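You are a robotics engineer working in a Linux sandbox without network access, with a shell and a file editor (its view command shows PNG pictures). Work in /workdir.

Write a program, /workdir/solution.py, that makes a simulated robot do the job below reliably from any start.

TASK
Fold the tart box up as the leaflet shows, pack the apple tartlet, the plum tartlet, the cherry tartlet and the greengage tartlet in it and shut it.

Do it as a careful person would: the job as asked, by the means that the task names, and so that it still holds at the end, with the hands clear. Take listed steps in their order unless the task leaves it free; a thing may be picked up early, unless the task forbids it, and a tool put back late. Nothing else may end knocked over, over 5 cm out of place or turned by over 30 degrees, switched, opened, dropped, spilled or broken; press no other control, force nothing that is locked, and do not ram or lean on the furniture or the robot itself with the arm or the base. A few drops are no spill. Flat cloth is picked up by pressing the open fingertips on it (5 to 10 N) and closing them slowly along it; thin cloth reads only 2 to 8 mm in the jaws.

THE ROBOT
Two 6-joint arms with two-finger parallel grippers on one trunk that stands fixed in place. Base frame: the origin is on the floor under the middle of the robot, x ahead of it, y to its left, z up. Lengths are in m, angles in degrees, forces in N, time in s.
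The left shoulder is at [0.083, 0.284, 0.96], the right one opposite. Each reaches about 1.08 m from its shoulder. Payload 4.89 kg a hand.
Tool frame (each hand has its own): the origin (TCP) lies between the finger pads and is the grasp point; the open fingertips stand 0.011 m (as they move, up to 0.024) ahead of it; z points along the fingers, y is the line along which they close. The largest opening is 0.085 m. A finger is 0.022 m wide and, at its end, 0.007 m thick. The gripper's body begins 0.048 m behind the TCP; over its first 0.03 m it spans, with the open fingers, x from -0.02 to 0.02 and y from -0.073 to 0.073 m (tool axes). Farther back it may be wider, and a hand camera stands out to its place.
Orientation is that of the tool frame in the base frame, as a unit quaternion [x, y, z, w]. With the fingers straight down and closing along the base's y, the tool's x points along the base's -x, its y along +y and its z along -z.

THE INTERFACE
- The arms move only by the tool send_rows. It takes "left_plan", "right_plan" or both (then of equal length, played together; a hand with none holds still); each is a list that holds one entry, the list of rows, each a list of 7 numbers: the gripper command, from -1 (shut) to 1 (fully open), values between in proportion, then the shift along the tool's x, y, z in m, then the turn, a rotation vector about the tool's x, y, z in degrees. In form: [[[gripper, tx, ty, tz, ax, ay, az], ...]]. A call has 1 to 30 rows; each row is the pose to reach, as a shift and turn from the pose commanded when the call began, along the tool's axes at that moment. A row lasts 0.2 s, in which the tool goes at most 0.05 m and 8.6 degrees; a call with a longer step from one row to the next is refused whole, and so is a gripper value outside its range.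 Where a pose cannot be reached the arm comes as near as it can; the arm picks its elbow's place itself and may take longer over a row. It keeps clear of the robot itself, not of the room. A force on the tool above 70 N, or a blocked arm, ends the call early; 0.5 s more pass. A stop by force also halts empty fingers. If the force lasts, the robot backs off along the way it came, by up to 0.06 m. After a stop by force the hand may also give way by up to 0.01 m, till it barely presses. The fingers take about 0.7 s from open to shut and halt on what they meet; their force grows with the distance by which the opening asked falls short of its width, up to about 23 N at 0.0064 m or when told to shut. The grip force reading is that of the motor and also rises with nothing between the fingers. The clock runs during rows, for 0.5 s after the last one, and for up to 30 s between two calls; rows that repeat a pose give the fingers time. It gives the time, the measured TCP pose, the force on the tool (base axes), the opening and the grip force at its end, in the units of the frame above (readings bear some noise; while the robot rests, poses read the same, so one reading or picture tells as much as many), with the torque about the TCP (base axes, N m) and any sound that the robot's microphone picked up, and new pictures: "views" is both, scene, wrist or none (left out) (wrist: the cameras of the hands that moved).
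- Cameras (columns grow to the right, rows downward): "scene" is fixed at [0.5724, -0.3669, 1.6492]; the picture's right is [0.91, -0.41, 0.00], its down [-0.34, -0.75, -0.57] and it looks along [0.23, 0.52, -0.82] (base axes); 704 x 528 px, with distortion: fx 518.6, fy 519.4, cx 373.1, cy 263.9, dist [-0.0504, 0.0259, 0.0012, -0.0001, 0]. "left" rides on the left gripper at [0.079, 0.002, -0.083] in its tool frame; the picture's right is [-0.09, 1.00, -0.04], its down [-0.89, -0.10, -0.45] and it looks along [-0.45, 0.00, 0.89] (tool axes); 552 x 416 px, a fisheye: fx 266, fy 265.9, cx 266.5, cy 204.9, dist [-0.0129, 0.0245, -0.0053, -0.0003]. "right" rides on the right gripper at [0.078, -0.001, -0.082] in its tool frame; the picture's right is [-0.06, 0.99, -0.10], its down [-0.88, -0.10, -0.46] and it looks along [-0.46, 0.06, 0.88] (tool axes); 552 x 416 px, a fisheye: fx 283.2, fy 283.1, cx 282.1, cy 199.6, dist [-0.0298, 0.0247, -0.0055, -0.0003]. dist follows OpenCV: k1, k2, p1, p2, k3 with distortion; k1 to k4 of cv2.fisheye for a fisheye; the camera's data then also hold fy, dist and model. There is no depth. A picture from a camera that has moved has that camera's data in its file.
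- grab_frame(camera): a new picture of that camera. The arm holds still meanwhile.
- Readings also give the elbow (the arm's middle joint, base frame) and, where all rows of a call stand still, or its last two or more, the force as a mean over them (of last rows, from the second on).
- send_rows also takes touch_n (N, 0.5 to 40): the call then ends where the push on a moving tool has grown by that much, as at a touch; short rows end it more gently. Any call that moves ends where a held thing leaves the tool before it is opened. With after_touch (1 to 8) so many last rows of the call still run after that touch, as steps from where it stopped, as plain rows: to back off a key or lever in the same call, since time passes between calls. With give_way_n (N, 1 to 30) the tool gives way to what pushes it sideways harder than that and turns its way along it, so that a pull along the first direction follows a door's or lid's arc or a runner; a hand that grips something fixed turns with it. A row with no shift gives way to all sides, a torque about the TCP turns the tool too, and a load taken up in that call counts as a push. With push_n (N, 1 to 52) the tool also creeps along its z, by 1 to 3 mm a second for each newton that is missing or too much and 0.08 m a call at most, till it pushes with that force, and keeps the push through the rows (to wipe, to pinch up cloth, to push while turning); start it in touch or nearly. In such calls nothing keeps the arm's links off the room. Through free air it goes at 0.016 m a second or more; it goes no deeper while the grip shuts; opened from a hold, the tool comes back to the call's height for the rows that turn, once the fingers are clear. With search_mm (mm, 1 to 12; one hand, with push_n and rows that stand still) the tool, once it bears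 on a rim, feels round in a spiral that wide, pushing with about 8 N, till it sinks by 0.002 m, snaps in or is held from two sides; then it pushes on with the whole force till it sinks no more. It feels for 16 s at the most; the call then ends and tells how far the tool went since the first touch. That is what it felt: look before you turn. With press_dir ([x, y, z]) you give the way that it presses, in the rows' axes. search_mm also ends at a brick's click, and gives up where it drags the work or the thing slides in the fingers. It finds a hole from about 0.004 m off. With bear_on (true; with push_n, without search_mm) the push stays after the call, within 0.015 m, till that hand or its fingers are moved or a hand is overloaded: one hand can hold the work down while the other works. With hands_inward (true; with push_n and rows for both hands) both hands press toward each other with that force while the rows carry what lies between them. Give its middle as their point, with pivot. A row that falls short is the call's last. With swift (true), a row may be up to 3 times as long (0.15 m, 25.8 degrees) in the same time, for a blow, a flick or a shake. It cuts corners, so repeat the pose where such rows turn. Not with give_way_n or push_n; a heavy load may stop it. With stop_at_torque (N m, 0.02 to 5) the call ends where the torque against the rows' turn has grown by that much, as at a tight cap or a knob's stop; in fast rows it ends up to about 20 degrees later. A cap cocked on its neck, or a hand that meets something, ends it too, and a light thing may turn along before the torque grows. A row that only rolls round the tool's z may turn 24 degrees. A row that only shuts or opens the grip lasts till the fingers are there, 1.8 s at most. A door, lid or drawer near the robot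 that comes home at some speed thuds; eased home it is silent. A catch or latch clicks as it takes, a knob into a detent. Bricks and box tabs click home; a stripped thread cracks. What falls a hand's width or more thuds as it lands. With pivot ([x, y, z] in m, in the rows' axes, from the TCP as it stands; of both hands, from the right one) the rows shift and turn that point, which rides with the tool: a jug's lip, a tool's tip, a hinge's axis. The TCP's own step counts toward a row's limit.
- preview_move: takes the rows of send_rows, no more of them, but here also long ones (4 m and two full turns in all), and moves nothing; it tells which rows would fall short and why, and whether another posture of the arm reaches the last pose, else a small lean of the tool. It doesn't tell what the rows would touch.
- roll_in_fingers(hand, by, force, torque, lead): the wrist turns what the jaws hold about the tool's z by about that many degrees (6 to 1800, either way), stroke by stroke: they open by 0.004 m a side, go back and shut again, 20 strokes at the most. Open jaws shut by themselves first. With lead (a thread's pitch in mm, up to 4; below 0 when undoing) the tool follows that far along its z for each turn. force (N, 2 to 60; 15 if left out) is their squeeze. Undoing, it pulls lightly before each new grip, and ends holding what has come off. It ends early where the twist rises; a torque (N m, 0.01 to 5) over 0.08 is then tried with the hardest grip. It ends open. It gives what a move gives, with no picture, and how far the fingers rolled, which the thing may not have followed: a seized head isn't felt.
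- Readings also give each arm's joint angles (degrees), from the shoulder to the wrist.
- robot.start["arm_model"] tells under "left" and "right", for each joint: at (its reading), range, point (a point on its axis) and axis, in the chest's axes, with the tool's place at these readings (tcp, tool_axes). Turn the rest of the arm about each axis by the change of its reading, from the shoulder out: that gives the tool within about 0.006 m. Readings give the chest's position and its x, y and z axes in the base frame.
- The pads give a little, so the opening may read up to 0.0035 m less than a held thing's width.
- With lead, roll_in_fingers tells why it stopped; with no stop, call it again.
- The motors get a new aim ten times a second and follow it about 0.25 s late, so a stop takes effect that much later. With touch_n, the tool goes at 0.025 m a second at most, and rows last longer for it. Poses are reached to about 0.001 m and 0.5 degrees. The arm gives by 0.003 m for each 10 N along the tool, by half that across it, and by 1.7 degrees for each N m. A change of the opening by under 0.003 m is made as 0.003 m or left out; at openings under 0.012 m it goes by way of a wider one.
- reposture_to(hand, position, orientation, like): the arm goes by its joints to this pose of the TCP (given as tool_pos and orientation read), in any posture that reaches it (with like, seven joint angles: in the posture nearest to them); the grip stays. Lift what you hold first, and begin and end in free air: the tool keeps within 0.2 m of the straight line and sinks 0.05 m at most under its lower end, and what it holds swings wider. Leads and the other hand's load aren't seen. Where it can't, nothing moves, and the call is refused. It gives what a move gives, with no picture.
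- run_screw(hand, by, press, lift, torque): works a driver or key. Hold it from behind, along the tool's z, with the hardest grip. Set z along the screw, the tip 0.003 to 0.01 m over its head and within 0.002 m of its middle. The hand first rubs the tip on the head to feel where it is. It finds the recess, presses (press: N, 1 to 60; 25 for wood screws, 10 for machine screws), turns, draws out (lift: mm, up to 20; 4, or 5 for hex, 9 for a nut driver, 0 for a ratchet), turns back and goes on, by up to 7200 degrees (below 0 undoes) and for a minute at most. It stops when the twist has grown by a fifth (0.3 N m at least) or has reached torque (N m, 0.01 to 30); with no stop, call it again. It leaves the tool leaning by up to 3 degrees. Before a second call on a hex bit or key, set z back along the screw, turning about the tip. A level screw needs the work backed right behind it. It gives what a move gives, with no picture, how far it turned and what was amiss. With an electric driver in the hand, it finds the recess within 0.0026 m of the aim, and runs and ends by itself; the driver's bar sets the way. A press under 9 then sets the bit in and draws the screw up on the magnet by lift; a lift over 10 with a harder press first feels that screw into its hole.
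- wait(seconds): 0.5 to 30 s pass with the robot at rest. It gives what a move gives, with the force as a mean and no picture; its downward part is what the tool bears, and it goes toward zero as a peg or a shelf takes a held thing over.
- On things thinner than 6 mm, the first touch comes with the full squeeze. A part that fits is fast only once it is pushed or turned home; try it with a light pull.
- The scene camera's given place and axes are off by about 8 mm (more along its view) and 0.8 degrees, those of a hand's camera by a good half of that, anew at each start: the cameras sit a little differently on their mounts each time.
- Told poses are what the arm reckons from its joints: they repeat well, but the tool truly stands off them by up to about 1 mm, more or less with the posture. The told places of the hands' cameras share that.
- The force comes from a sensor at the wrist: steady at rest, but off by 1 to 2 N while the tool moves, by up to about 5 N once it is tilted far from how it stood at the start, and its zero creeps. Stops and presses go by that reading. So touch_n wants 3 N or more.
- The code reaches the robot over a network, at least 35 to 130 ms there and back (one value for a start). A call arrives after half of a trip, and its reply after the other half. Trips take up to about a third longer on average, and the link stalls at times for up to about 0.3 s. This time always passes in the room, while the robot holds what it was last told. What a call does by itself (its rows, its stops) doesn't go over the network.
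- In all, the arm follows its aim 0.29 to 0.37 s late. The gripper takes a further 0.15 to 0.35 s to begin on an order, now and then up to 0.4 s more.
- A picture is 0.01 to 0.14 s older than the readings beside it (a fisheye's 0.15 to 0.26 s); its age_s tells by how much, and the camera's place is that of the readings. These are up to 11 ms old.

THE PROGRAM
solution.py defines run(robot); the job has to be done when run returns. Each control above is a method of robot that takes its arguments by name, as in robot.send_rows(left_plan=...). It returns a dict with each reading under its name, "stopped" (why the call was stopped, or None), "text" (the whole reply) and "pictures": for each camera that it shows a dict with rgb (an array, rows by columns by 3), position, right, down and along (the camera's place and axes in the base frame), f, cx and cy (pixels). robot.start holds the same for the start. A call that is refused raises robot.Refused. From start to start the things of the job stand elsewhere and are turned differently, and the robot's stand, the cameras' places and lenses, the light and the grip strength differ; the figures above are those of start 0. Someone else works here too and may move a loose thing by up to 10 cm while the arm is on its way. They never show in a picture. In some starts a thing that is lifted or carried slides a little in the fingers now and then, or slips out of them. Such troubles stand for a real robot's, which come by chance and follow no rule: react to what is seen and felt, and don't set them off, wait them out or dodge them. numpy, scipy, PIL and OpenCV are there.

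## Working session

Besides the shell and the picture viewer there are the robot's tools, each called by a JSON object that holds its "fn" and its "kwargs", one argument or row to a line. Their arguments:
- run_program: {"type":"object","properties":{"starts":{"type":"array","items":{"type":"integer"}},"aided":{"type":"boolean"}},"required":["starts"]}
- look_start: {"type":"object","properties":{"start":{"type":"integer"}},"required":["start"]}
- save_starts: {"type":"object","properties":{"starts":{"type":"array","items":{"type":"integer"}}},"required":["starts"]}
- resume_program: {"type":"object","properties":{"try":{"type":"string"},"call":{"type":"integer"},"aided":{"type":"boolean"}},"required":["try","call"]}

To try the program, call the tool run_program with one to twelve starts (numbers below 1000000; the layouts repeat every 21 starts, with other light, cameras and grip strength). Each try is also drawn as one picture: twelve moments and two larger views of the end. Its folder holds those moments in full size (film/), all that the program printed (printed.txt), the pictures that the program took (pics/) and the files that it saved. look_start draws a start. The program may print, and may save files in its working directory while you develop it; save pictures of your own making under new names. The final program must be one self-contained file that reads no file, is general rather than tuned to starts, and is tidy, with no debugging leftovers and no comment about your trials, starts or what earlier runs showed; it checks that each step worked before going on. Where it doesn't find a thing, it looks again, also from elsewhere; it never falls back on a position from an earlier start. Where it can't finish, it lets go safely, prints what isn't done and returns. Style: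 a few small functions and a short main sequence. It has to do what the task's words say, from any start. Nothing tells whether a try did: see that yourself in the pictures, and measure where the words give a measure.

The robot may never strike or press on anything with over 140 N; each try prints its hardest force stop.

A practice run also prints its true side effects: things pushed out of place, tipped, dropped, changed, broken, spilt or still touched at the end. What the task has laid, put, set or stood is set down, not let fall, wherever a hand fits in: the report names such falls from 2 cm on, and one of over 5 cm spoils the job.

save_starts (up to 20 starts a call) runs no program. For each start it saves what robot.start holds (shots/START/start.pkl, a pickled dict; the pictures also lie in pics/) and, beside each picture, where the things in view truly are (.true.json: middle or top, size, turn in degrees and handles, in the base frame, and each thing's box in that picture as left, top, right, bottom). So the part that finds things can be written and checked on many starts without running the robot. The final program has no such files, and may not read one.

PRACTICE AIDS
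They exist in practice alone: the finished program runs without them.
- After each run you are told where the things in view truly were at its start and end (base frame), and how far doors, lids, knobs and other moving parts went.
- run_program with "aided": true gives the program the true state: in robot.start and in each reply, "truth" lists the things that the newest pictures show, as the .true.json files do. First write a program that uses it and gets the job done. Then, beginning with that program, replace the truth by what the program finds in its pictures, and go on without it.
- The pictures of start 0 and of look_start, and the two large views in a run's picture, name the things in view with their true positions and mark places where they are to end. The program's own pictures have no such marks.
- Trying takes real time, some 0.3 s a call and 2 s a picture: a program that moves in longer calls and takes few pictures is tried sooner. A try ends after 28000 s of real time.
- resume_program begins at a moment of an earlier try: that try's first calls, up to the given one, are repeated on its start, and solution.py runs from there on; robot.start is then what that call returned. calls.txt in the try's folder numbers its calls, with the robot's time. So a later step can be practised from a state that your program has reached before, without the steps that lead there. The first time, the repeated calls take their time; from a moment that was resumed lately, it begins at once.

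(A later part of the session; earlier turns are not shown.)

```bash
cd /workdir && cat src/g_lid.py src/h_pack.py src/i_main.py
```

```text
# ---------------------------------------------------------------- the back wall and the lid

BACK_CREASE = np.array([84, CARD / 2])


def rocked(y, z, angle):
    """Where a point of the tray gets to when the tray rocks up on its back crease."""
    return BACK_CREASE + turn(-UP * angle)[:2, :2] @ ([y, z] - BACK_CREASE)


def against(box, point, facing, lean):
    """The pose in which the shut fingers touch, at this y and z, a face that is turned this way."""
    return box.pose(0, *(point + 7 * abs(cos(facing + lean)) * heading(facing)), 180, 0, lean)


def find_tray(bench):
    return bench.locate(bench.right, TRAY, bench.box.pose(0, -10, 50, 270, 0, -10), 210)


def shift_tray(bench, choose_place):
    """Carries the tray by its near side wall to the chosen place."""
    hand = bench.right

    def grip(box, height):
        return box.pose(-79, 12, 32 + height, 270, 0, -25)

    for _ in range(4):
        find_tray(bench)
        box, goal = bench.box, choose_place(bench)
        if np.linalg.norm(goal.origin - box.origin) < 12 and abs(goal.yaw - box.yaw) < 4:
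            return
        hand.hover(grip(box, 60), grip(box, 32), width=30)
        if hand.move(grip(box, 0), touch_n=6):
            hand.move(width=0, dwell=4)
            NOTE("pinch", hand, box)
            if hand.read("opening") > 0.001:
                hand.move(grip(box, 6), grip(goal, 6), grip(goal, 0), step=12, dwell=2)
                bench.box = goal
        hand.move(width=30, dwell=3)
        hand.move(raised(hand.pose, 60))
    raise Trouble("the tray could not be moved")


def raise_back(bench):
    """The left hand holds the back wall flat while the right rolls the tray up square to it."""
    left, right = bench.left, bench.right
    left.move(bench.box.pose(0, 260, 120, 180, 0, 45), width=0)
    shift_tray(bench, packing_place)
    box = bench.box
    right.hover(edge_at(box, -100, 90, -42), edge_at(box, -97, 38, -42))
    left.hover(box.pose(0, 160, 70, 180, 0, 45), box.pose(0, 126, 25, 180, 0, 45))
    left.pin(box.pose(0, 120, CARD, 180, 0, 45))
    right.move(edge_at(box, -85, 38, -42), step=4, dwell=2)
    right.press(box.axes[:, 1], 5)
    NOTE("front", right, box)
    y = box.local(right.pose[:3])[1] + 7 * cos(42)
    arc = [against(box, rocked(y, 38, a), 180 - a, -42 + a / 4) for a in range(0, 91, 3)]
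    right.move(*arc, dwell=2)
    NOTE("back up", right, box, True)
    folded = np.linalg.norm(right.force) > 1.5
    right.move(*arc[:12:-1], edge_at(box, *rocked(y - 12, 38, 30), -35), edge_at(box, *rocked(y - 50, 38, 30), -35))
    NOTE("released", left, box, True)
    left.move(raised(left.pose, 16), step=4)
    left.hover(box.pose(0, 120, 50, 180, 0, 15), box.pose(0, 120, 200, 180, 0, 15), step=12)
    if not folded:
        raise Trouble("the back wall was not folded")


def fold_lid_panels(bench):
    """The right hand rocks the lid down onto the table and holds it; the left folds its wings and flap."""
    left, right, box = bench.left, bench.right, bench.box
    arc = [box.pose(0, *(BACK_CREASE + 94 * heading(a) + [0, 5]), 180, 0, -25) for a in range(55, 4, -5)]
    left.move(box.pose(-50, 360, 240, 90))
    right.hover(box.pose(0, -90, 190, 180, 0, -25), box.pose(0, 90, 190, 180, 0, -25), arc[0], width=0)
    right.move(*arc)
    right.pin(box.pose(0, 178, CARD, 180, 0, -25))
    NOTE("lid down", right, box, True)
    bench.locate(left, LID, box.pose(0, 280, 0, 90), 260)
    for side in (1, -1):
        fold_panel(left, bench.box.at(side * 74.6, 210, 90 - side * 90), 43, side * 90, 150, side * 45)
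    left.move(bench.box.pose(0, 350, 90, 90))
    fold_panel(left, bench.box.at(0, 293, 90), 44, 90, 175)
    NOTE("flap", left, box, True)
    left.move(bench.box.pose(0, 420, 140, 180, 0, 30))
    right.move(raised(right.pose, 16), step=4)
    right.hover(*(raised(pose, 10) for pose in arc[::-1]))
    right.move(*(box.pose(0, *rocked(-80, 58, a), 180, 0, -4) for a in range(54, -1, -6)))
    right.press(-UP, 45)
    NOTE("repressed", right, box, True)
    right.move(raised(right.pose, 50))


def on_lid(box, back, lid):
    """The pose that touches the outside of the lid, at these angles of the back wall and of the lid."""
    angle = back + lid
    point = BACK_CREASE + 51 * heading(back) + 130 * heading(angle) + CARD / 2 * heading(angle - 90)
    return against(box, point, angle - 90, np.interp(angle, [60, 180], [60, 30]))


def lid_is_shut(bench):
    """A lid that stands open hides the tops of the side walls from above."""
    view = bench.right.look(bench.right.viewpoint(bench.box.pose(0, -10, 50, 270, 0, -10), 220))
    x, y, _ = TRAY[0].T
    _, clear = edges(view, bench.box, TRAY[:, (np.abs(x) > 80) & (np.abs(y) < 50)], 6)
    NOTE("shut share", clear.mean(), "")
    return clear.mean() > 0.3


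def shut_lid(bench):
    """The right hand backs the front wall while the left swings the lid over and presses it home."""
    left, right = bench.left, bench.right
    shift_tray(bench, resting_place)
    box = bench.box
    swing = [on_lid(box, back, 0) for back in range(25, 89, 8)] + [on_lid(box, 89, lid) for lid in range(0, 40, 8)]
    start = shifted(swing[0], box.axes @ [0, 50, -5])
    left.hover(raised(start, 100), start, width=0)
    for home in (94, 95, 96):
        right.hover(edge_at(box, -130, 150, -42), edge_at(box, -105, 40, -42), width=0)
        right.move(edge_at(box, -87, 40, -42), step=8)
        left.move(*swing, *(on_lid(box, 89, lid) for lid in np.linspace(40, home, 8)), step=12, dwell=2)
        NOTE("closed", left, box, True)
        left.wait(5)
        left.move(raised(left.pose, 30), step=8)
        left.move(raised(left.pose, 100), box.pose(0, 200, 200, 180, 0, 45))
        right.move(edge_at(box, -130, 50, -42), edge_at(box, -140, 150, -42))
        if lid_is_shut(bench):
            return
        swing = [on_lid(box, 89, 20)]
    raise Trouble("the lid springs open again")


# ---------------------------------------------------------------- the tartlets

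RADIUS, HEIGHT = 29, 20
JAWS_OPEN = 70
SLOTS = np.array([(x, y, CARD + HEIGHT) for x in (-31, 31) for y in (34, -28)])


def roundness(image):
    """For each pixel of 1 mm, how strongly rings of a tartlet's size surround it, in its weakest quarter."""
    slope = np.nan_to_num([gaussian_filter(np.log(image + 20), (1, 1, 0), order) for order in ((1, 0, 0), (0, 1, 0))])
    slope = (slope / np.sqrt((slope ** 2).sum((0, 3), keepdims=True) + 0.08 ** 2)).astype(np.float32)
    offsets = np.mgrid[-32:33, -32:33]
    distance = np.hypot(*offsets) + 1e-9
    quarters = []
    for bearing in range(0, 360, 90):
        energy = 0
        for radius in range(20, 30):
            arc = np.maximum(1 - np.abs(distance - radius), 0) * (np.tensordot(heading(bearing), offsets, 1) > 0)
            step = sum(cv2.filter2D(slope[k], -1, arc * offsets[k] / distance / arc.sum()) for k in (0, 1))
            energy = energy + (step ** 2).sum(-1)
        quarters.append(energy)
    return np.prod(quarters, 0) ** 0.25


def find_tartlets(view, centre, span, least=1.6):
    """The tops of the tartlets that are seen around this point and at its height, the clearest first."""
    cells = grid((-span, span), (-span, span), 0, 1) + centre
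    score, tops = roundness(view.colours(cells)), []
    while score.max() > least:
        tops.append(cells.reshape(-1, 3)[score.argmax()])
        NOTE("round", score.max(), tops[-1], view)
        score[np.linalg.norm(cells - tops[-1], axis=-1) < 45] = 0
    return tops


def in_tray(bench, top):
    return (np.abs(bench.box.local(top)[:2]) < [79, 84]).all()


def standing(bench, view, top):
    """Moves a top along the line of sight, to the height that goes with what the tartlet stands on."""
    on_board = (np.abs(bench.board.local(top)[:2]) < BOARD[0, :, :2].max(0) + 12).all()
    z = bench.box.origin[2] + HEIGHT + (CARD if in_tray(bench, top) else on_board * BOARD[0, 0, 2])
    sight = top - view.camera()[0]
    return top + sight * (z - top[2]) / sight[2]


def loose_tartlets(bench, count):
    """Looks for the tartlets outside the tray: over the board, and then round about."""
    hand, box, tops = bench.right, bench.box, []
    for spot in (bench.board.origin, (bench.board.origin + box.origin) / 2, box.world([120, -60, 0])):
        view = hand.look(hand.viewpoint(np.r_[spot, 180, 0, 0], 320))
        if spot is bench.board.origin:
            bench.board = find_board([view], box, lambda cells: (np.linalg.norm(cells - spot, axis=-1) < 230)
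                                     & (np.abs(box.local(cells)[..., :2] - [0, 100]) > [110, 190]).any(-1))
        for top in find_tartlets(view, spot + 30 * UP, 210):
            top = standing(bench, view, top)
            if not in_tray(bench, top) and all(np.linalg.norm(top - other) > 40 for other in tops):
                tops.append(top)
        if len(tops) >= count:
            break
    return tops[:count]


def choose_grip(bench, top, others, leans, width):
    """The grip on a tartlet's rim that is in reach and keeps clear of the others and of the tray's walls.

    The hand leans only about the line on which the jaws close, away from its camera."""
    camera, lean = (values.ravel() for values in np.meshgrid(np.arange(0, 360, 3), leans))
    away = -heading(camera).T
    poses = np.c_[top[:2] - 7 * sin(lean)[:, None] * away, top[2] - 6 - 7 * cos(lean), camera, lean[:, None] * away]
    bearing, spare_reach = bench.right.posture(poses)

    def clearance(spots, height, half_breadth, half_span):
        spots = (spots[:, None] - poses[:, :2] @ [1, 1j]) / (away @ [1, 1j]) - height * sin(lean) / cos(lean)
        return np.maximum(np.abs(spots.real) - half_breadth, np.abs(spots.imag) - half_span).min(0, initial=99)

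    rims = np.add.outer(np.reshape(others, (-1, 3)) @ [1, 1j, 0], RADIUS * 1j ** np.arange(0, 4, 0.1)).ravel()
    margins = np.array([2 * clearance(rims, 6, (11 + 6 * sin(lean)) / cos(lean), width / 2 + 7),
                        2 * clearance(bench.box.world(WALLS[0]) @ [1, 1j, 0], 43, 14, width / 2 + 24),
                        4 * spare_reach, 2 * (178 - np.abs((camera - bearing) % 360 - 180))])
    best = (shortfall(margins) + lean + np.abs(camera - 180) / 200).argmin()
    NOTE("grip", poses[best], margins[:, best])
    return poses[best]


def squeeze(hand):
    """Closes the jaws bit by bit till they hold lightly; returns whether they found anything."""
    for width in range(61, 39, -3):
        hand.move(width=width, dwell=4)
        NOTE("squeeze", width, hand.read("gripper_force"))
        if hand.read("gripper_force") > 1.15:
            return True
    return False


def release(hand, width):
    hand.move(width=width, dwell=3)
    hand.move(shifted(hand.pose, -25 * hand.axes[:, 2]), step=8)
    hand.move(raised(hand.pose, 70))


def take(bench, top, others):
    """Grips a tartlet after a last look at it; returns the hand's lean, or None if it holds nothing."""
    hand = bench.right
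    grip = choose_grip(bench, top, others, np.arange(12, 47, 2), JAWS_OPEN)
    seen = find_tartlets(hand.look(raised(grip, 80), raised(grip, 36), width=JAWS_OPEN), top, 50)
    if seen and np.linalg.norm(seen[0] - top) < 10:
        grip = shifted(grip, seen[0] - top)
        hand.move(raised(grip, 20), step=10)
        if hand.move(grip, step=2.5, touch_n=4) and squeeze(hand):
            return np.linalg.norm(grip[4:])
    release(hand, JAWS_OPEN)
    return None


def put(bench, lean, top, others):
    """Carries the tartlet over the walls, sees how it sits in the fingers, and sets it down."""
    hand = bench.right
    grip = choose_grip(bench, top, others, [lean], hand.width + 8)
    level = bench.box.origin[2] + 74
    hand.move(raised(hand.pose, level - hand.pose[2]), raised(grip, level - grip[2]), step=18)
    expected = top + (level - grip[2]) * UP
    seen = find_tartlets(hand.look(width=hand.width), expected, 40, least=0.8)
    NOTE("carried", hand.read("gripper_force"), [top - expected for top in seen])
    if hand.read("gripper_force") > 0.5:
        grip = shifted(grip, np.clip(expected - seen[0], -12, 12)) if seen else grip
        hand.move(raised(grip, 50), raised(grip, 26), step=12)
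        hand.move(raised(grip, -0.5), step=2.5, touch_n=4)
        NOTE("set", hand, bench.box)
    release(hand, hand.width + 8)


def nearer_spot(bench, others):
    """The free spot on the board that is nearest to the right arm."""
    spots = bench.board.world(grid((-50, 51), (-70, 71), BOARD[0, 0, 2] + HEIGHT, 5)).reshape(-1, 3)
    crowding = sum(np.maximum(80 - np.linalg.norm(spots - other, axis=1), 0) for other in others)
    return spots[(np.linalg.norm(spots - bench.right.shoulder, axis=1) + 5 * crowding).argmin()]


def pack(bench):
    """Sets the tartlets in the tray's corners; one that is too far off is first brought nearer."""
    for _ in range(16):
        view = find_tray(bench)
        slots = bench.box.world(SLOTS)
        inside = [top for top in find_tartlets(view, slots.mean(0), 90) if in_tray(bench, top)]
        astray = [top for top in inside if np.linalg.norm(slots - top, axis=1).min() > 7]
        if len(inside) == len(slots) and not astray:
            return
        loose = [] if astray else loose_tartlets(bench, len(slots) - len(inside))
        if not astray + loose:
            raise Trouble("a tartlet is not to be seen")
        top = min(astray + loose, key=lambda top: np.linalg.norm(top - bench.right.shoulder))
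        others = [other for other in inside + loose if other is not top]
        lean = take(bench, top, others)
        if lean:
            slot = max(slots, key=lambda slot: min([50] + [np.linalg.norm(slot - other) for other in others]))
            put(bench, lean, slot if lean < 19 else nearer_spot(bench, others), others)
    raise Trouble("the tartlets could not all be set in the box")


# ---------------------------------------------------------------- the job

def let_go(hand):
    """Sets down a tartlet if the hand holds one, opens the jaws and draws back."""
    try:
        hand.tcp, hand.axes = hand.measured()
        if hand.width > 39 and hand.read("gripper_force") > 0.5:
            hand.move(raised(hand.pose, -70), step=2.5, touch_n=3)
        release(hand, min(hand.width + 8, 85))
    except (Trouble, hand.link.robot.Refused) as trouble:
        print(f"The {hand.side} hand could not draw back: {trouble}")


STEPS = [(survey, "find the blank"),
         (lay_out, "lay it within reach"),
         (fold_sides, "fold up the sides"),
         (fold_ears, "fold in the ears"),
         (raise_front, "raise the front wall"),
         (roll_inner_wall, "roll in the inner wall"),
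         (raise_back, "raise the back wall"),
         (fold_lid_panels, "fold the lid's wings and flap"),
         (pack, "pack the tartlets"),
         (shut_lid, "shut the lid")]


def run(robot):
    bench = Bench(robot)
    for index, (step, _) in enumerate(STEPS):
        try:
            step(bench)
        except (Trouble, robot.Refused) as trouble:
            let_go(bench.right)
            let_go(bench.left)
            print(f"Stopped: {trouble}. Not done: {', '.join(name for _, name in STEPS[index:])}.")
            return
    print("The box is folded, packed and shut.")
```

```bash
cd /workdir && cat dev/build.py dev/off.py dev/last.py dev/sum.sh dev/out.sh; ls dev src; ls runs | tail -12; ls runs/047_start2
```

```text
"""build.py first last [run]  -> development solution.py"""
import sys,glob,pickle,zlib,base64
ALL='survey lay_out fold_sides fold_ears raise_front roll_inner_wall raise_back fold_lid_panels pack shut_lid'.split()
run=ALL[ALL.index(sys.argv[1]):ALL.index(sys.argv[2])+1]; state='';n=0
if len(sys.argv)>3:
    d=glob.glob(f'/workdir/runs/{sys.argv[3]}')[0]; raw=open(f'{d}/state_{run[0]}.pkl','rb').read(); n=pickle.loads(raw)['n']
    state=base64.b64encode(zlib.compress(raw)).decode(); print('resume',d.split('/')[-1],n)
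s=''.join(open(f).read() for f in sorted(glob.glob('/workdir/src/*.py')))
open('/workdir/solution.py','w').write(s+f'RUN={run}\nSTATE="{state}"\nN0={n}\n'+open('/workdir/dev/debug.py').read())
compile(open('/workdir/solution.py').read(),'s','exec')
import sys,time,glob,os; sys.path.insert(0,'/workdir/dev')
from shots import *
exec(''.join(open(f).read() for f in sorted(glob.glob('/workdir/src/*.py'))))
np.set_printoptions(precision=1,suppress=True,linewidth=200)
class Rb:
    def __init__(s,st): s.start=st
def load(d):
    link=Link(Rb(start(0))); H={c:Hand(link,c) for c in('left','right')}; V=[]
    for side,reply,*rest in pickle.load(open(d+'/views.pkl','rb')):
        link.reply=reply; h=H[side]; h.width=float(h.read('opening'))*1000; V.append(View(h)); V[-1].extra=rest; V[-1].reply=reply
    return H,V
def true(V):
    T={}
    for v in V:
        t=v.reply.get('truth',[]); t=t['things'] if isinstance(t,dict) else t
        T.update({x['name']:x for x in t})
    return T
def draw(V,z,room=None,marks=()):
    G=grid((400,1200),(-550,850),z,3)
    im=np.zeros(G.shape)
    for v in V:
        c=v.colours(G); m=~np.isnan(c[...,0])&((G[...,1]>0)==(v.hand.side=='left')); im[m]=c[m]
    im=im.astype(np.uint8)
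    if room:
        c=room.clearance(G[...,0]+1j*G[...,1]); im[(c<=0)&(c>-8)]=(0,255,255)
        marks=list(marks)+[(room.edge.world([[0,y,0] for y in range(-600,600,25)]),(255,255,0))]
    for P,c in marks:
        for q in P: cv2.circle(im,(int((q[1]+550)/3),int((q[0]-400)/3)),1,c,-1)
    return im[::-1,::-1].copy()
import sys,glob,cv2,numpy as np
d=sorted(glob.glob('/workdir/runs/*'))[-1] if len(sys.argv)<3 or sys.argv[2]=='-' else glob.glob('/workdir/runs/'+sys.argv[2]+'*')[0]
f=sorted(glob.glob(d+'/pics/*.png')); f=eval('f['+sys.argv[1]+']') if ':' in sys.argv[1] else [f[int(i)] for i in sys.argv[1].split(',')]
o=[]
for p in f:
    im=cv2.resize(cv2.imread(p),(600,450)); cv2.putText(im,p.split('/')[-1][:-4],(5,20),0,.7,(0,255,255),2); o.append(im)
n=min(3,len(o))
while len(o)%n:o.append(o[0]*0)
cv2.imwrite('/workdir/pics/a.png',np.vstack([np.hstack(o[i:i+n]) for i in range(0,len(o),n)]))
#!/bin/bash
cd /workdir; for d in runs/$1*; do echo "$d pushes $(grep -c ' push ' $d/log.txt) pries $(grep -c ' edge [lr] ' $d/log.txt) grips $(grep -c ' carried ' $d/log.txt) dips $(grep 'ear dip' $d/log.txt | awk '{printf "%.2f ",$6}') shut $(grep 'shut share' $d/log.txt | awk '{printf "%.2f ",$5}')"; grep -E "FAILED|done shut| > " $d/log.txt | grep -v -E "'touch'|click, click'\]|left the tool" | cut -c1-${2:-170} | head -5; done; date
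#!/bin/bash
cd /workdir; for d in $(ls -d runs/* | tail -${1:-1}); do echo $d; cat $(find $d -name log.txt) | cut -c1-400; done; date
dev:
build.py
cam.py
debug.py
e1.py
e10.py
e11.py
e12.py
e13.py
e14.py
e2.py
e3.py
e4.py
e5.py
e6.py
e7.py
e8.py
e9.py
ed.py
final.py
last.py
layouts0.pkl
layouts21.pkl
lib0.py
off.py
out.sh
prim.py
s1.py
shots.py
sum.sh
t1.py
t2.py
t3.py
t4.py
t5.py
t6.py
util.py

src:
a_head.py
b_hand.py
c_view.py
d_plan.py
e_bench.py
f_tray.py
g_lid.py
h_pack.py
i_main.py
045_start12
046_start12
047_start1
047_start11
047_start2
047_start3
047_start4
047_start5
047_start6
047_start7
047_start8
047_start9
calls.txt
film
film.png
log.txt
pics
printed.txt
solution.py
state_fold_ears.pkl
state_fold_lid_panels.pkl
state_fold_sides.pkl
state_lay_out.pkl
state_pack.pkl
state_raise_back.pkl
state_raise_front.pkl
state_roll_inner_wall.pkl
views.pkl
```

```bash
cd /workdir && for s in 2 7 11; do echo "=== $s"; awk '/repressed/{f=1} f' runs/047_start$s/log.txt | cut -c1-170 | head -24; done
```

```text
=== 2
#212 505s repressed r cmd [ -0.  -80.   29.7] meas [  0.5 -78.   52.8] F [-8.7 -3.3 43.7] w 0.0 true [-2.2 -1.9  0.1] -0.1 tilt 0 BW=30 FW=90 IW=86 LBE=85 LS=90 LF=103 RB
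#214 506s == done fold_lid_panels true [-2.6 -1.9  0.1] -0.3 tilt 0 BW=30 FW=90 IW=86 LBE=85 LS=90 LF=103 RBE=85 RLW=84 RS=90 WT=93
#215 510s locate [740.4  82.1 745.4] -3.6 moved [-2.7 -3.8] -0.2 share 0.83 true [0.1 1.9 0.1] -0.1 tilt 0 BW=30 FW=90 IW=86 LBE=85 LLW=84 LS=90 LF=103 RBE=85 RLW=84 RS=9
#215 510s  round 2.0 [70.5 60.5 23. ] [  57.5 -399.1   11.6] ap 0
#215 510s grip [814.8 139.5 755.6  81.   -1.9 -11.9] [198.  -23.4  60.8 106.9]
#221 529s locate [740.   82.2 745.4] -3.5 moved [-0.3  0.1] 0.1 share 0.8 true [0.5 1.8 0.1] -0.2 tilt 0 BW=30 FW=90 IW=86 LBE=85 LLW=84 LS=90 LF=103 RBE=85 RLW=84 RS=90 
#221 529s  round 1.9 [70.6 61.4 23. ] [  57.8 -400.2   11.6] ap 0
#221 529s  round 1.6 [ 59.6 -53.5  23. ] [  75.8 -286.2   11.6] ap 0
#221 529s grip [796.5  30.2 757.6  87.   -2.4 -45.9] [129.9   6.7 579.1 150.7]
#227 549s locate [740.3  82.  745.4] -3.5 moved [ 0.3 -0.2] -0.0 share 0.78 true [0.1 2.1 0.1] -0.2 tilt 0 BW=30 FW=90 IW=86 LBE=85 LLW=84 LS=90 LF=103 RBE=85 RLW=84 RS=9
#227 549s  round 1.9 [70.6 60.4 23. ] [  57.5 -398.9   11.6] ap 0
#227 549s  round 1.7 [ 59.6 -53.4  23. ] [  75.5 -285.9   11.6] ap 0
#227 549s grip [796.8  30.  757.6  87.   -2.4 -45.9] [127.9   6.6 578.3 150.8]
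#233 568s locate [740.2  82.2 745.4] -3.6 moved [-0.2  0.2] -0.0 share 0.82 true [0.3 1.8 0.1] -0.1 tilt 0 BW=30 FW=90 IW=86 LBE=85 LLW=84 LS=90 LF=103 RBE=85 RLW=84 RS=9
#233 568s  round 1.9 [70.6 59.5 23. ] [  57.6 -398.2   11.6] ap 0
#233 568s  round 1.7 [ 58.6 -53.5  23. ] [  76.6 -286.2   11.6] ap 0
#233 568s grip [795.6  30.2 757.6  87.   -2.4 -45.9] [126.    6.6 582.3 150.7]
#239 587s locate [740.4  81.9 745.4] -3.5 moved [ 0.3 -0.3] 0.0 share 0.84 true [0.1 2.1 0.1] -0.2 tilt 0 BW=30 FW=90 IW=86 LBE=85 LLW=84 LS=90 LF=103 RBE=85 RLW=84 RS=90
#239 587s  round 1.9 [70.5 61.4 23. ] [  57.4 -399.9   11.6] ap 0
#239 587s  round 1.6 [ 59.6 -53.4  23. ] [  75.4 -285.9   11.6] ap 0
#239 587s grip [796.9  29.9 757.6  87.   -2.4 -45.9] [129.9   6.7 578.1 150.8]
#245 606s locate [740.2  82.1 745.4] -3.6 moved [-0.3  0.1] -0.1 share 0.92 true [0.3 2.  0.1] -0.1 tilt 0 BW=30 FW=90 IW=86 LBE=85 LLW=84 LS=90 LF=103 RBE=85 RLW=84 RS=9
#245 606s  round 2.0 [70.5 60.6 23. ] [  57.6 -399.    11.6] ap 0
#245 606s  round 1.7 [ 59.7 -53.4  23. ] [  75.6 -286.    11.6] ap 0
=== 7
#204 485s repressed r cmd [ -0.  -80.   29.8] meas [  0.6 -78.8  52.6] F [-7.3 -2.9 44.9] w 0.0 true [-1.8 -1.4  0.1] 0.4 tilt 0 BW=34 FW=90 IW=86 LBE=85 LS=90 LF=103 RBE
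#206 486s == done fold_lid_panels true [-2.8 -1.8  0.1] 0.2 tilt 0 BW=34 FW=90 IW=86 LBE=85 LS=90 LF=103 RBE=85 RS=90 WT=93
#207 490s locate [703.4  80.8 748.4] 0.9 moved [-2.5 -3.6] -0.1 share 0.89 true [-0.4  1.9  0.1] 0.3 tilt 0 BW=34 FW=90 IW=86 LBE=85 LS=90 LF=103 RBE=85 RLW=83 RS=90 WT=9
#207 490s  round 1.8 [59.3 84.  23. ] [ 117.7 -417.8   10.6] ch 0
#207 490s  round 1.7 [ 66.1 -54.1  23. ] [ 108.7 -279.8   10.6] ch 0
#207 490s grip [766.8  31.3 760.6 135.   32.5 -32.5] [198.   11.3  19.8 242. ]
#210 499s    > ['stopped in row 4 (right hand): the held thing left the tool; the commanded pose is now the measured one']
#213 507s locate [716.3  78.3 748.4] 1.9 moved [12.9 -2.6] 0.9 share 0.64 true [-0.3  1.7  0.1] 0.2 tilt 0 BW=33 FW=90 IW=86 LBE=85 LLW=82 LS=90 LF=103 RBE=85 RS=90 WT=93
#213 507s  round 1.9 [58.6 83.1 23. ] [ 106.8 -415.3   10.6] ch 0
#213 507s  round 1.7 [ 66.2 -53.2  23. ] [  94.8 -279.3   10.6] ch 0
#213 507s grip [781.1  31.2 760.6 129.   28.9 -35.7] [126.8   7.8  53.4 231.7]
#218 524s locate [727.9  69.8 748.4] 2.3 moved [11.3 -8.8] 0.4 share 0.76 true [0.2 1.9 0.1] 0.4 tilt 0 BW=33 FW=90 IW=86 LBE=85 LLW=82 LS=90 RBE=85 RS=90 WT=94
#218 524s  round 1.7 [59.2 81.7 23. ] [  95.2 -405.8   10.6] ch 0
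#218 524s  round 1.7 [ 64.8 -53.6  23. ] [  84.2 -270.8   10.6] ch 0
#218 524s grip [794.5  23.9 760.6  93.    2.4 -45.9] [171.1   7.  528.6 164.1]
#224 544s locate [728.2  69.7 748.4] 2.3 moved [ 0.3 -0.2] 0.0 share 0.79 true [-0.1  2.1  0.1] 0.3 tilt 0 BW=33 FW=90 IW=86 LBE=85 LS=90 LF=103 RBE=85 RLW=83 RS=90 WT=94
#224 544s  round 1.9 [59.2 82.7 23. ] [  94.9 -406.7   10.6] ch 0
#224 544s grip [783.6 156.3 758.6 105.    3.6 -13.5] [198.  -22.   59.2 153.5]
#229 561s locate [728.2  70.2 748.4] 2.4 moved [-0.   0.5] 0.1 share 0.69 true [-0.1  1.6  0.1] 0.2 tilt 0 BW=33 FW=90 IW=86 LBE=85 LS=90 LF=103 RBE=85 RLW=83 RS=90 WT=94
#229 561s  round 1.7 [58.4 82.6 23. ] [  96.  -407.2   10.6] ch 0
#229 561s grip [782.6 156.9 758.6 105.    3.6 -13.5] [198.  -22.1  61.4 153.4]
#234 580s locate [728.3  70.3 748.4] 2.5 moved [0.2 0.1] 0.1 share 0.63 true [-0.3  1.5  0.1] 0.1 tilt 0 BW=33 FW=90 IW=86 LBE=85 LS=90 LF=103 RBE=85 RLW=83 RS=90 WT=94
#234 580s  round 1.6 [58.6 82.5 23. ] [  95.8 -407.3   10.6] ch 0
#234 580s grip [782.5 157.1 758.7 111.    5.7 -14.9] [198.  -21.7  43.9 166.6]
=== 11
#233 621s repressed r cmd [ -0.  -80.   31.5] meas [  0.6 -78.5  54.1] F [-11.4  -1.6  44.8] w 0.0 true [-3.1 -2.9  0.2] -0.4 tilt 0 BW=31 FW=90 IW=86 LBE=85 LS=90 LF=103
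#235 622s == done fold_lid_panels true [-3.3 -3.1  0.2] -0.4 tilt 0 BW=31 FW=90 IW=86 LBE=85 LS=90 LF=103 RBE=85 RS=90 WT=93
#236 626s locate [706.6  64.7 732.3] 1.6 moved [-2.5 -3.4] -0.1 share 0.93 true [-0.8  0.3  0.2] -0.3 tilt 0 BW=31 FW=90 IW=86 LBE=85 LS=90 LF=103 RBE=85 RLW=84 RS=90 WT=
#236 626s  round 1.7 [ 59.5 -53.6  23. ] [ 178.5 -177.7    9.7] ap 0
#236 626s grip [767.3  17.8 744.5  93.    2.4 -45.9] [198.    6.6 639.  164.4]
#242 645s locate [706.4  64.6 732.3] 1.6 moved [-0.2 -0.2] 0.0 share 0.94 true [-0.6  0.5  0.2] -0.4 tilt 0 BW=31 FW=90 IW=86 LBE=85 LS=90 LF=103 RBE=85 RLW=84 RS=90 WT=9
#242 645s  round 1.7 [ 56.4 -53.6  23. ] [ 181.7 -177.6    9.7] ap 0
#242 645s grip [764.   17.6 744.5  93.    2.4 -45.9] [198.    6.4 651.6 164.3]
#248 664s locate [706.6  64.7 732.3] 1.6 moved [0.2 0.1] -0.0 share 0.93 true [-0.8  0.3  0.2] -0.4 tilt 0 BW=31 FW=90 IW=86 LBE=85 LS=90 LF=103 RBE=85 RLW=84 RS=90 WT=93
#248 664s  round 1.7 [ 57.5 -53.6  23. ] [ 180.5 -177.7    9.7] ap 0
#248 664s grip [765.3  17.7 744.5  93.    2.4 -45.9] [198.    6.5 646.7 164.3]
#253 682s locate [706.4  64.5 732.3] 1.6 moved [-0.2 -0.2] -0.0 share 0.93 true [-0.6  0.5  0.2] -0.3 tilt 0 BW=31 FW=90 IW=86 LBE=85 LS=90 LF=103 RBE=85 RLW=84 RS=90 WT=
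#254 687s  round 1.7 [ 305.2 -216.8   30. ] [-4.4  2.9  2.7] ch 0
#256 696s  round 2.7 [ 302.9 -214.    30. ] [-2.   0.2  2.7] ch 0
#256 696s  round 2.3 [ 236.3 -236.2   30. ] [-3.   0.2  2.7] ap 0
#256 696s grip [ 956.6 -170.   739.5   57.    -6.5  -10.1] [ 24.1 198.  108.1 100.9]
#257 703s  round 3.8 [ 229.9 -240.1   20. ] [ 3.2  4.3 12.7] ap 0
#262 715s locate [706.5  64.5 732.3] 1.5 moved [ 0.1 -0.1] -0.0 share 0.93 true [-0.7  0.5  0.2] -0.3 tilt 0 BW=31 FW=90 IW=86 LBE=85 LS=90 LF=103 RBE=85 RLW=84 RS=90 WT=
#262 715s  round 1.7 [ 57.5 -53.6  23. ] [ 180.6 -177.5    9.7] ap 0
#262 715s grip [765.2  17.5 744.5  93.    2.4 -45.9] [198.    6.3 647.4 164.4]
#268 734s locate [706.3  64.5 732.3] 1.6 moved [-0.2 -0. ] 0.1 share 0.92 true [-0.5  0.6  0.2] -0.4 tilt 0 BW=31 FW=90 IW=86 LBE=85 LS=90 LF=103 RBE=85 RLW=84 RS=90 WT=9
#268 734s  round 1.6 [ 57.4 -53.7  23. ] [ 180.7 -177.5    9.7] ap 0
#268 734s grip [765.   17.5 744.5  93.    2.4 -45.9] [198.    6.6 648.1 164.4]
#273 752s locate [706.7  64.6 732.3] 1.5 moved [0.4 0.2] -0.1 share 0.91 true [-0.9  0.4  0.2] -0.3 tilt 0 BW=31 FW=90 IW=86 LBE=85 LS=90 LF=103 RBE=85 RLW=84 RS=90 WT=93
```

```bash
cd /workdir && cat dev/debug.py && ls runs/047_start11/pics | tail -32 | tr '\n' ' '; cat dev/t6.py
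```

```text
# ======== development harness
import pickle,sys,traceback,time
np.set_printoptions(precision=1,suppress=True,linewidth=200)
_LOG=open('log.txt','w'); _S={'n':N0,'views':[],'T':{}}
def LOG(*a): print(f"#{_S['n']} {_S['link'].reply['t']:.0f}s",*a,file=_LOG,flush=True)
def _truth(reply):
    t=reply.get('truth',[]); t=t['things'] if isinstance(t,dict) else t
    return {x['name'].replace('tart box ',''):x for x in t}
def _angles(N): return ' '.join(''.join(w[0] for w in k.split()).upper()+'='+str(round(v['now'])) for k,v in sorted(N.items()) if 'now' in v and abs(v['now'])>1.5)
def _truebox(N):
    b=N.get('tart box')
    if not b: return
    P=[];Q=[]
    for n,q in {'right side':(79,0),'left side':(-79,0),'back wall':(0,84),'front wall':(0,-84),'lid':(0,135),'lid flap':(0,293),'inner wall':(0,-142),'wall top':(0,-135),'left lid wing':(-74.6,214.4),'right lid wing':(74.6,214.4)}.items():
        if n in N and abs(N[n]['pivot'][2]-b['centre'][2])<.0015: P.append(N[n]['pivot'][:2]);Q.append(q)
    if len(P)<2: return Frame(*np.array(b['centre'])*1000-[0,0,1.5],b['yaw'])
    P=np.array(P+[b['centre'][:2]])@[1000,1000j];Q=np.array(Q+[(0,0)])@[1,1j]
    r=np.sum((P-P.mean())*np.conj(Q-Q.mean())); r/=abs(r); o=P.mean()-r*Q.mean()
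    return Frame(o.real,o.imag,b['centre'][2]*1000-1.5,np.angle(r,deg=True))
def _state(N,box):
    t=_truebox(N)
    return (f"true {box.local(t.origin)} {(t.yaw-box.yaw+180)%360-180:.1f} tilt {N['tart box']['tilt']} " if t and box else '')+_angles(N)
_call=Link.call
def call(s,control,**a):
    r=_call(s,control,**a); _S['n']+=1
    x=[l[:150] for l in r['text'].split('\n') if not l.startswith(('t:','left_','right_','chest','left joints','right joints','taken')) and 'as was asked' not in l]
    if r.get('stopped') and 'as was asked' in r['stopped']: x.append('touch')
    if x: LOG('   >',x)
    return r
Link.call=call
def NOTE(tag,h,box,see=False):
    x=''
    if tag=='round':
        C=[(np.array(t['centre'])*1000+[0,0,t['size'][2]*500]-box,n[:2],t.get('tilt')) for n,t in _truth(_S['link'].reply).items() if 'tartlet' in n]
        return LOG(' round',round(float(h),1),_S['bench'].box.local(box),*(min(C,key=lambda c:np.linalg.norm(c[0])) if C else ''))
    if not isinstance(h,Hand): return LOG(tag,h,box)
    if see and AIDED: x=_state(_truth(h.link.call('grab_frame',camera='scene' if see is True else see)),_S['bench'].box)
    LOG(tag,h.side[0],'cmd',box.local(h.pose[:3]),'meas',box.local(h.tip),'F',h.force@box.axes,'w',h.read('opening')*1000,x)
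_view=View.__init__
def view(s,h):
    _view(s,h); b=_S['bench'].box; r=dict(h.link.reply); r['pictures']={h.side:s.picture}
    _S['views'].append((h.side,r,h.mount.copy(),b and (*b.origin,b.yaw),_S.get('step')))
View.__init__=view
_fit=fit
def fit(*a,**k):
    r=_fit(*a,**k); _S['share']=r[1]
    if k.get('calibrate'): LOG('calib',round(r[1],2),_S['bench'].left.mount,_S['bench'].right.mount)
    return r
_locate=Bench.locate
def locate(s,*a,**k):
    old=s.box; v=_locate(s,*a,**k)
    LOG('locate',s.box.origin,round(s.box.yaw,1),'moved',old.local(s.box.origin)[:2],round((s.box.yaw-old.yaw+180)%360-180,1),'share',round(_S['share'],2),_state(_truth(s.link.reply),s.box)); return v
Bench.locate=locate
_push=push
def push(b,m,i,w,O,T):
    b=_S['bench']; LOG('push',m,np.round(O[-1]),round(np.angle(T[-1],deg=True)),'risk',push_risks(b,np.array([m]),np.array([i]),O[None],T[None]),'margins now',folding_margins(b,place_of(b.box))[:,0]); _push(b,m,i,w,O,T)
def run(robot):
    global AIDED
    AIDED='truth' in robot.start
    b=Bench(robot); _S.update(link=b.link,bench=b)
    if STATE:
        import base64,zlib
        d=pickle.loads(zlib.decompress(base64.b64decode(STATE)))
        b.box,b.board=Frame(*d['box']),Frame(*d['board']); b.room=Room.__new__(Room); b.room.edge=Frame(*d['edge'])
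        b.room.cells=grid((200,1300),(-600,800),b.box.origin[2],5); b.room.clearances=d['clear'].astype(float)*3
        for h in(b.left,b.right): h.mount,h.tare,h.tcp,h.axes,h.width=d[h.side]
    try:
        for name in RUN:
            _S['step']=name
            if b.room:
                f=lambda q:(*q.origin,q.yaw)
                d=dict(n=_S['n'],box=f(b.box),board=f(b.board),edge=f(b.room.edge),clear=np.clip(b.room.clearances/3,-100,100).round().astype(np.int8))
                for h in(b.left,b.right): d[h.side]=(h.mount,h.tare,h.tcp,h.axes,h.width)
                pickle.dump(d,open(f'state_{name}.pkl','wb'))
            globals()[name](b)
            if name=='survey': LOG('edge',b.room.edge.origin,b.room.edge.yaw,'board',b.board.origin,round(b.board.yaw))
            LOG('== done',name,_state(_truth(b.link.call('grab_frame',camera='scene')),b.box) if AIDED else '')
    except Exception as e:
        LOG('FAILED',name,repr(e),'' if isinstance(e,Trouble) else traceback.format_exc())
        for c in('scene','left','right'): LOG(_state(_truth(b.link.call('grab_frame',camera=c)),b.box))
    pickle.dump(_S['views'],open('views.pkl','wb'))

def peek(b):
    h=b.right; x,y,z=b.board.origin
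    b.left.move(raised(b.left.pose,150))
    h.look(h.viewpoint(np.array([x,y,z+20,180,0,0.]),290))
    for n,t in _truth(b.link.reply).items():
        if 'tartlet' in n: h.look(h.viewpoint(np.r_[np.array(t['centre'])*1000,180,0,0.],180),width=75)
    h.move(ASIDE,width=0)
359_right.json 359_right.png 360_right.json 360_right.png 361_right.json 361_right.png 365_right.json 365_right.png 366_right.json 366_right.png 367_right.json 367_right.png 368_right.json 368_right.png 369_right.json 369_right.png 376_right.json 376_right.png 377_right.json 377_right.png 378_right.json 378_right.png 382_right.json 382_right.png 383_right.json 383_right.png 387_scene.json 387_scene.png 388_left.json 388_left.png 389_right.json 389_right.png exec(open('/workdir/dev/off.py').read())
o=[]
for r in(1,10,14):
    H,V=load(f'/workdir/runs/042_start{r}')
    P=[v for v in V if v.extra[2] in('fold_ears','raise_front')]
    for v,end in zip(P,(1,1,-1)):
        v.hand.mount=v.extra[0]; b=Frame(*v.extra[1]); print(b.local(v.camera()[0]),end=' ')
        o.append(np.nan_to_num(v.colours(b.world(grid((-140,140),(end*85-70,end*85+70),49,.5)))).transpose(1,0,2))
sheet(o,3)
```

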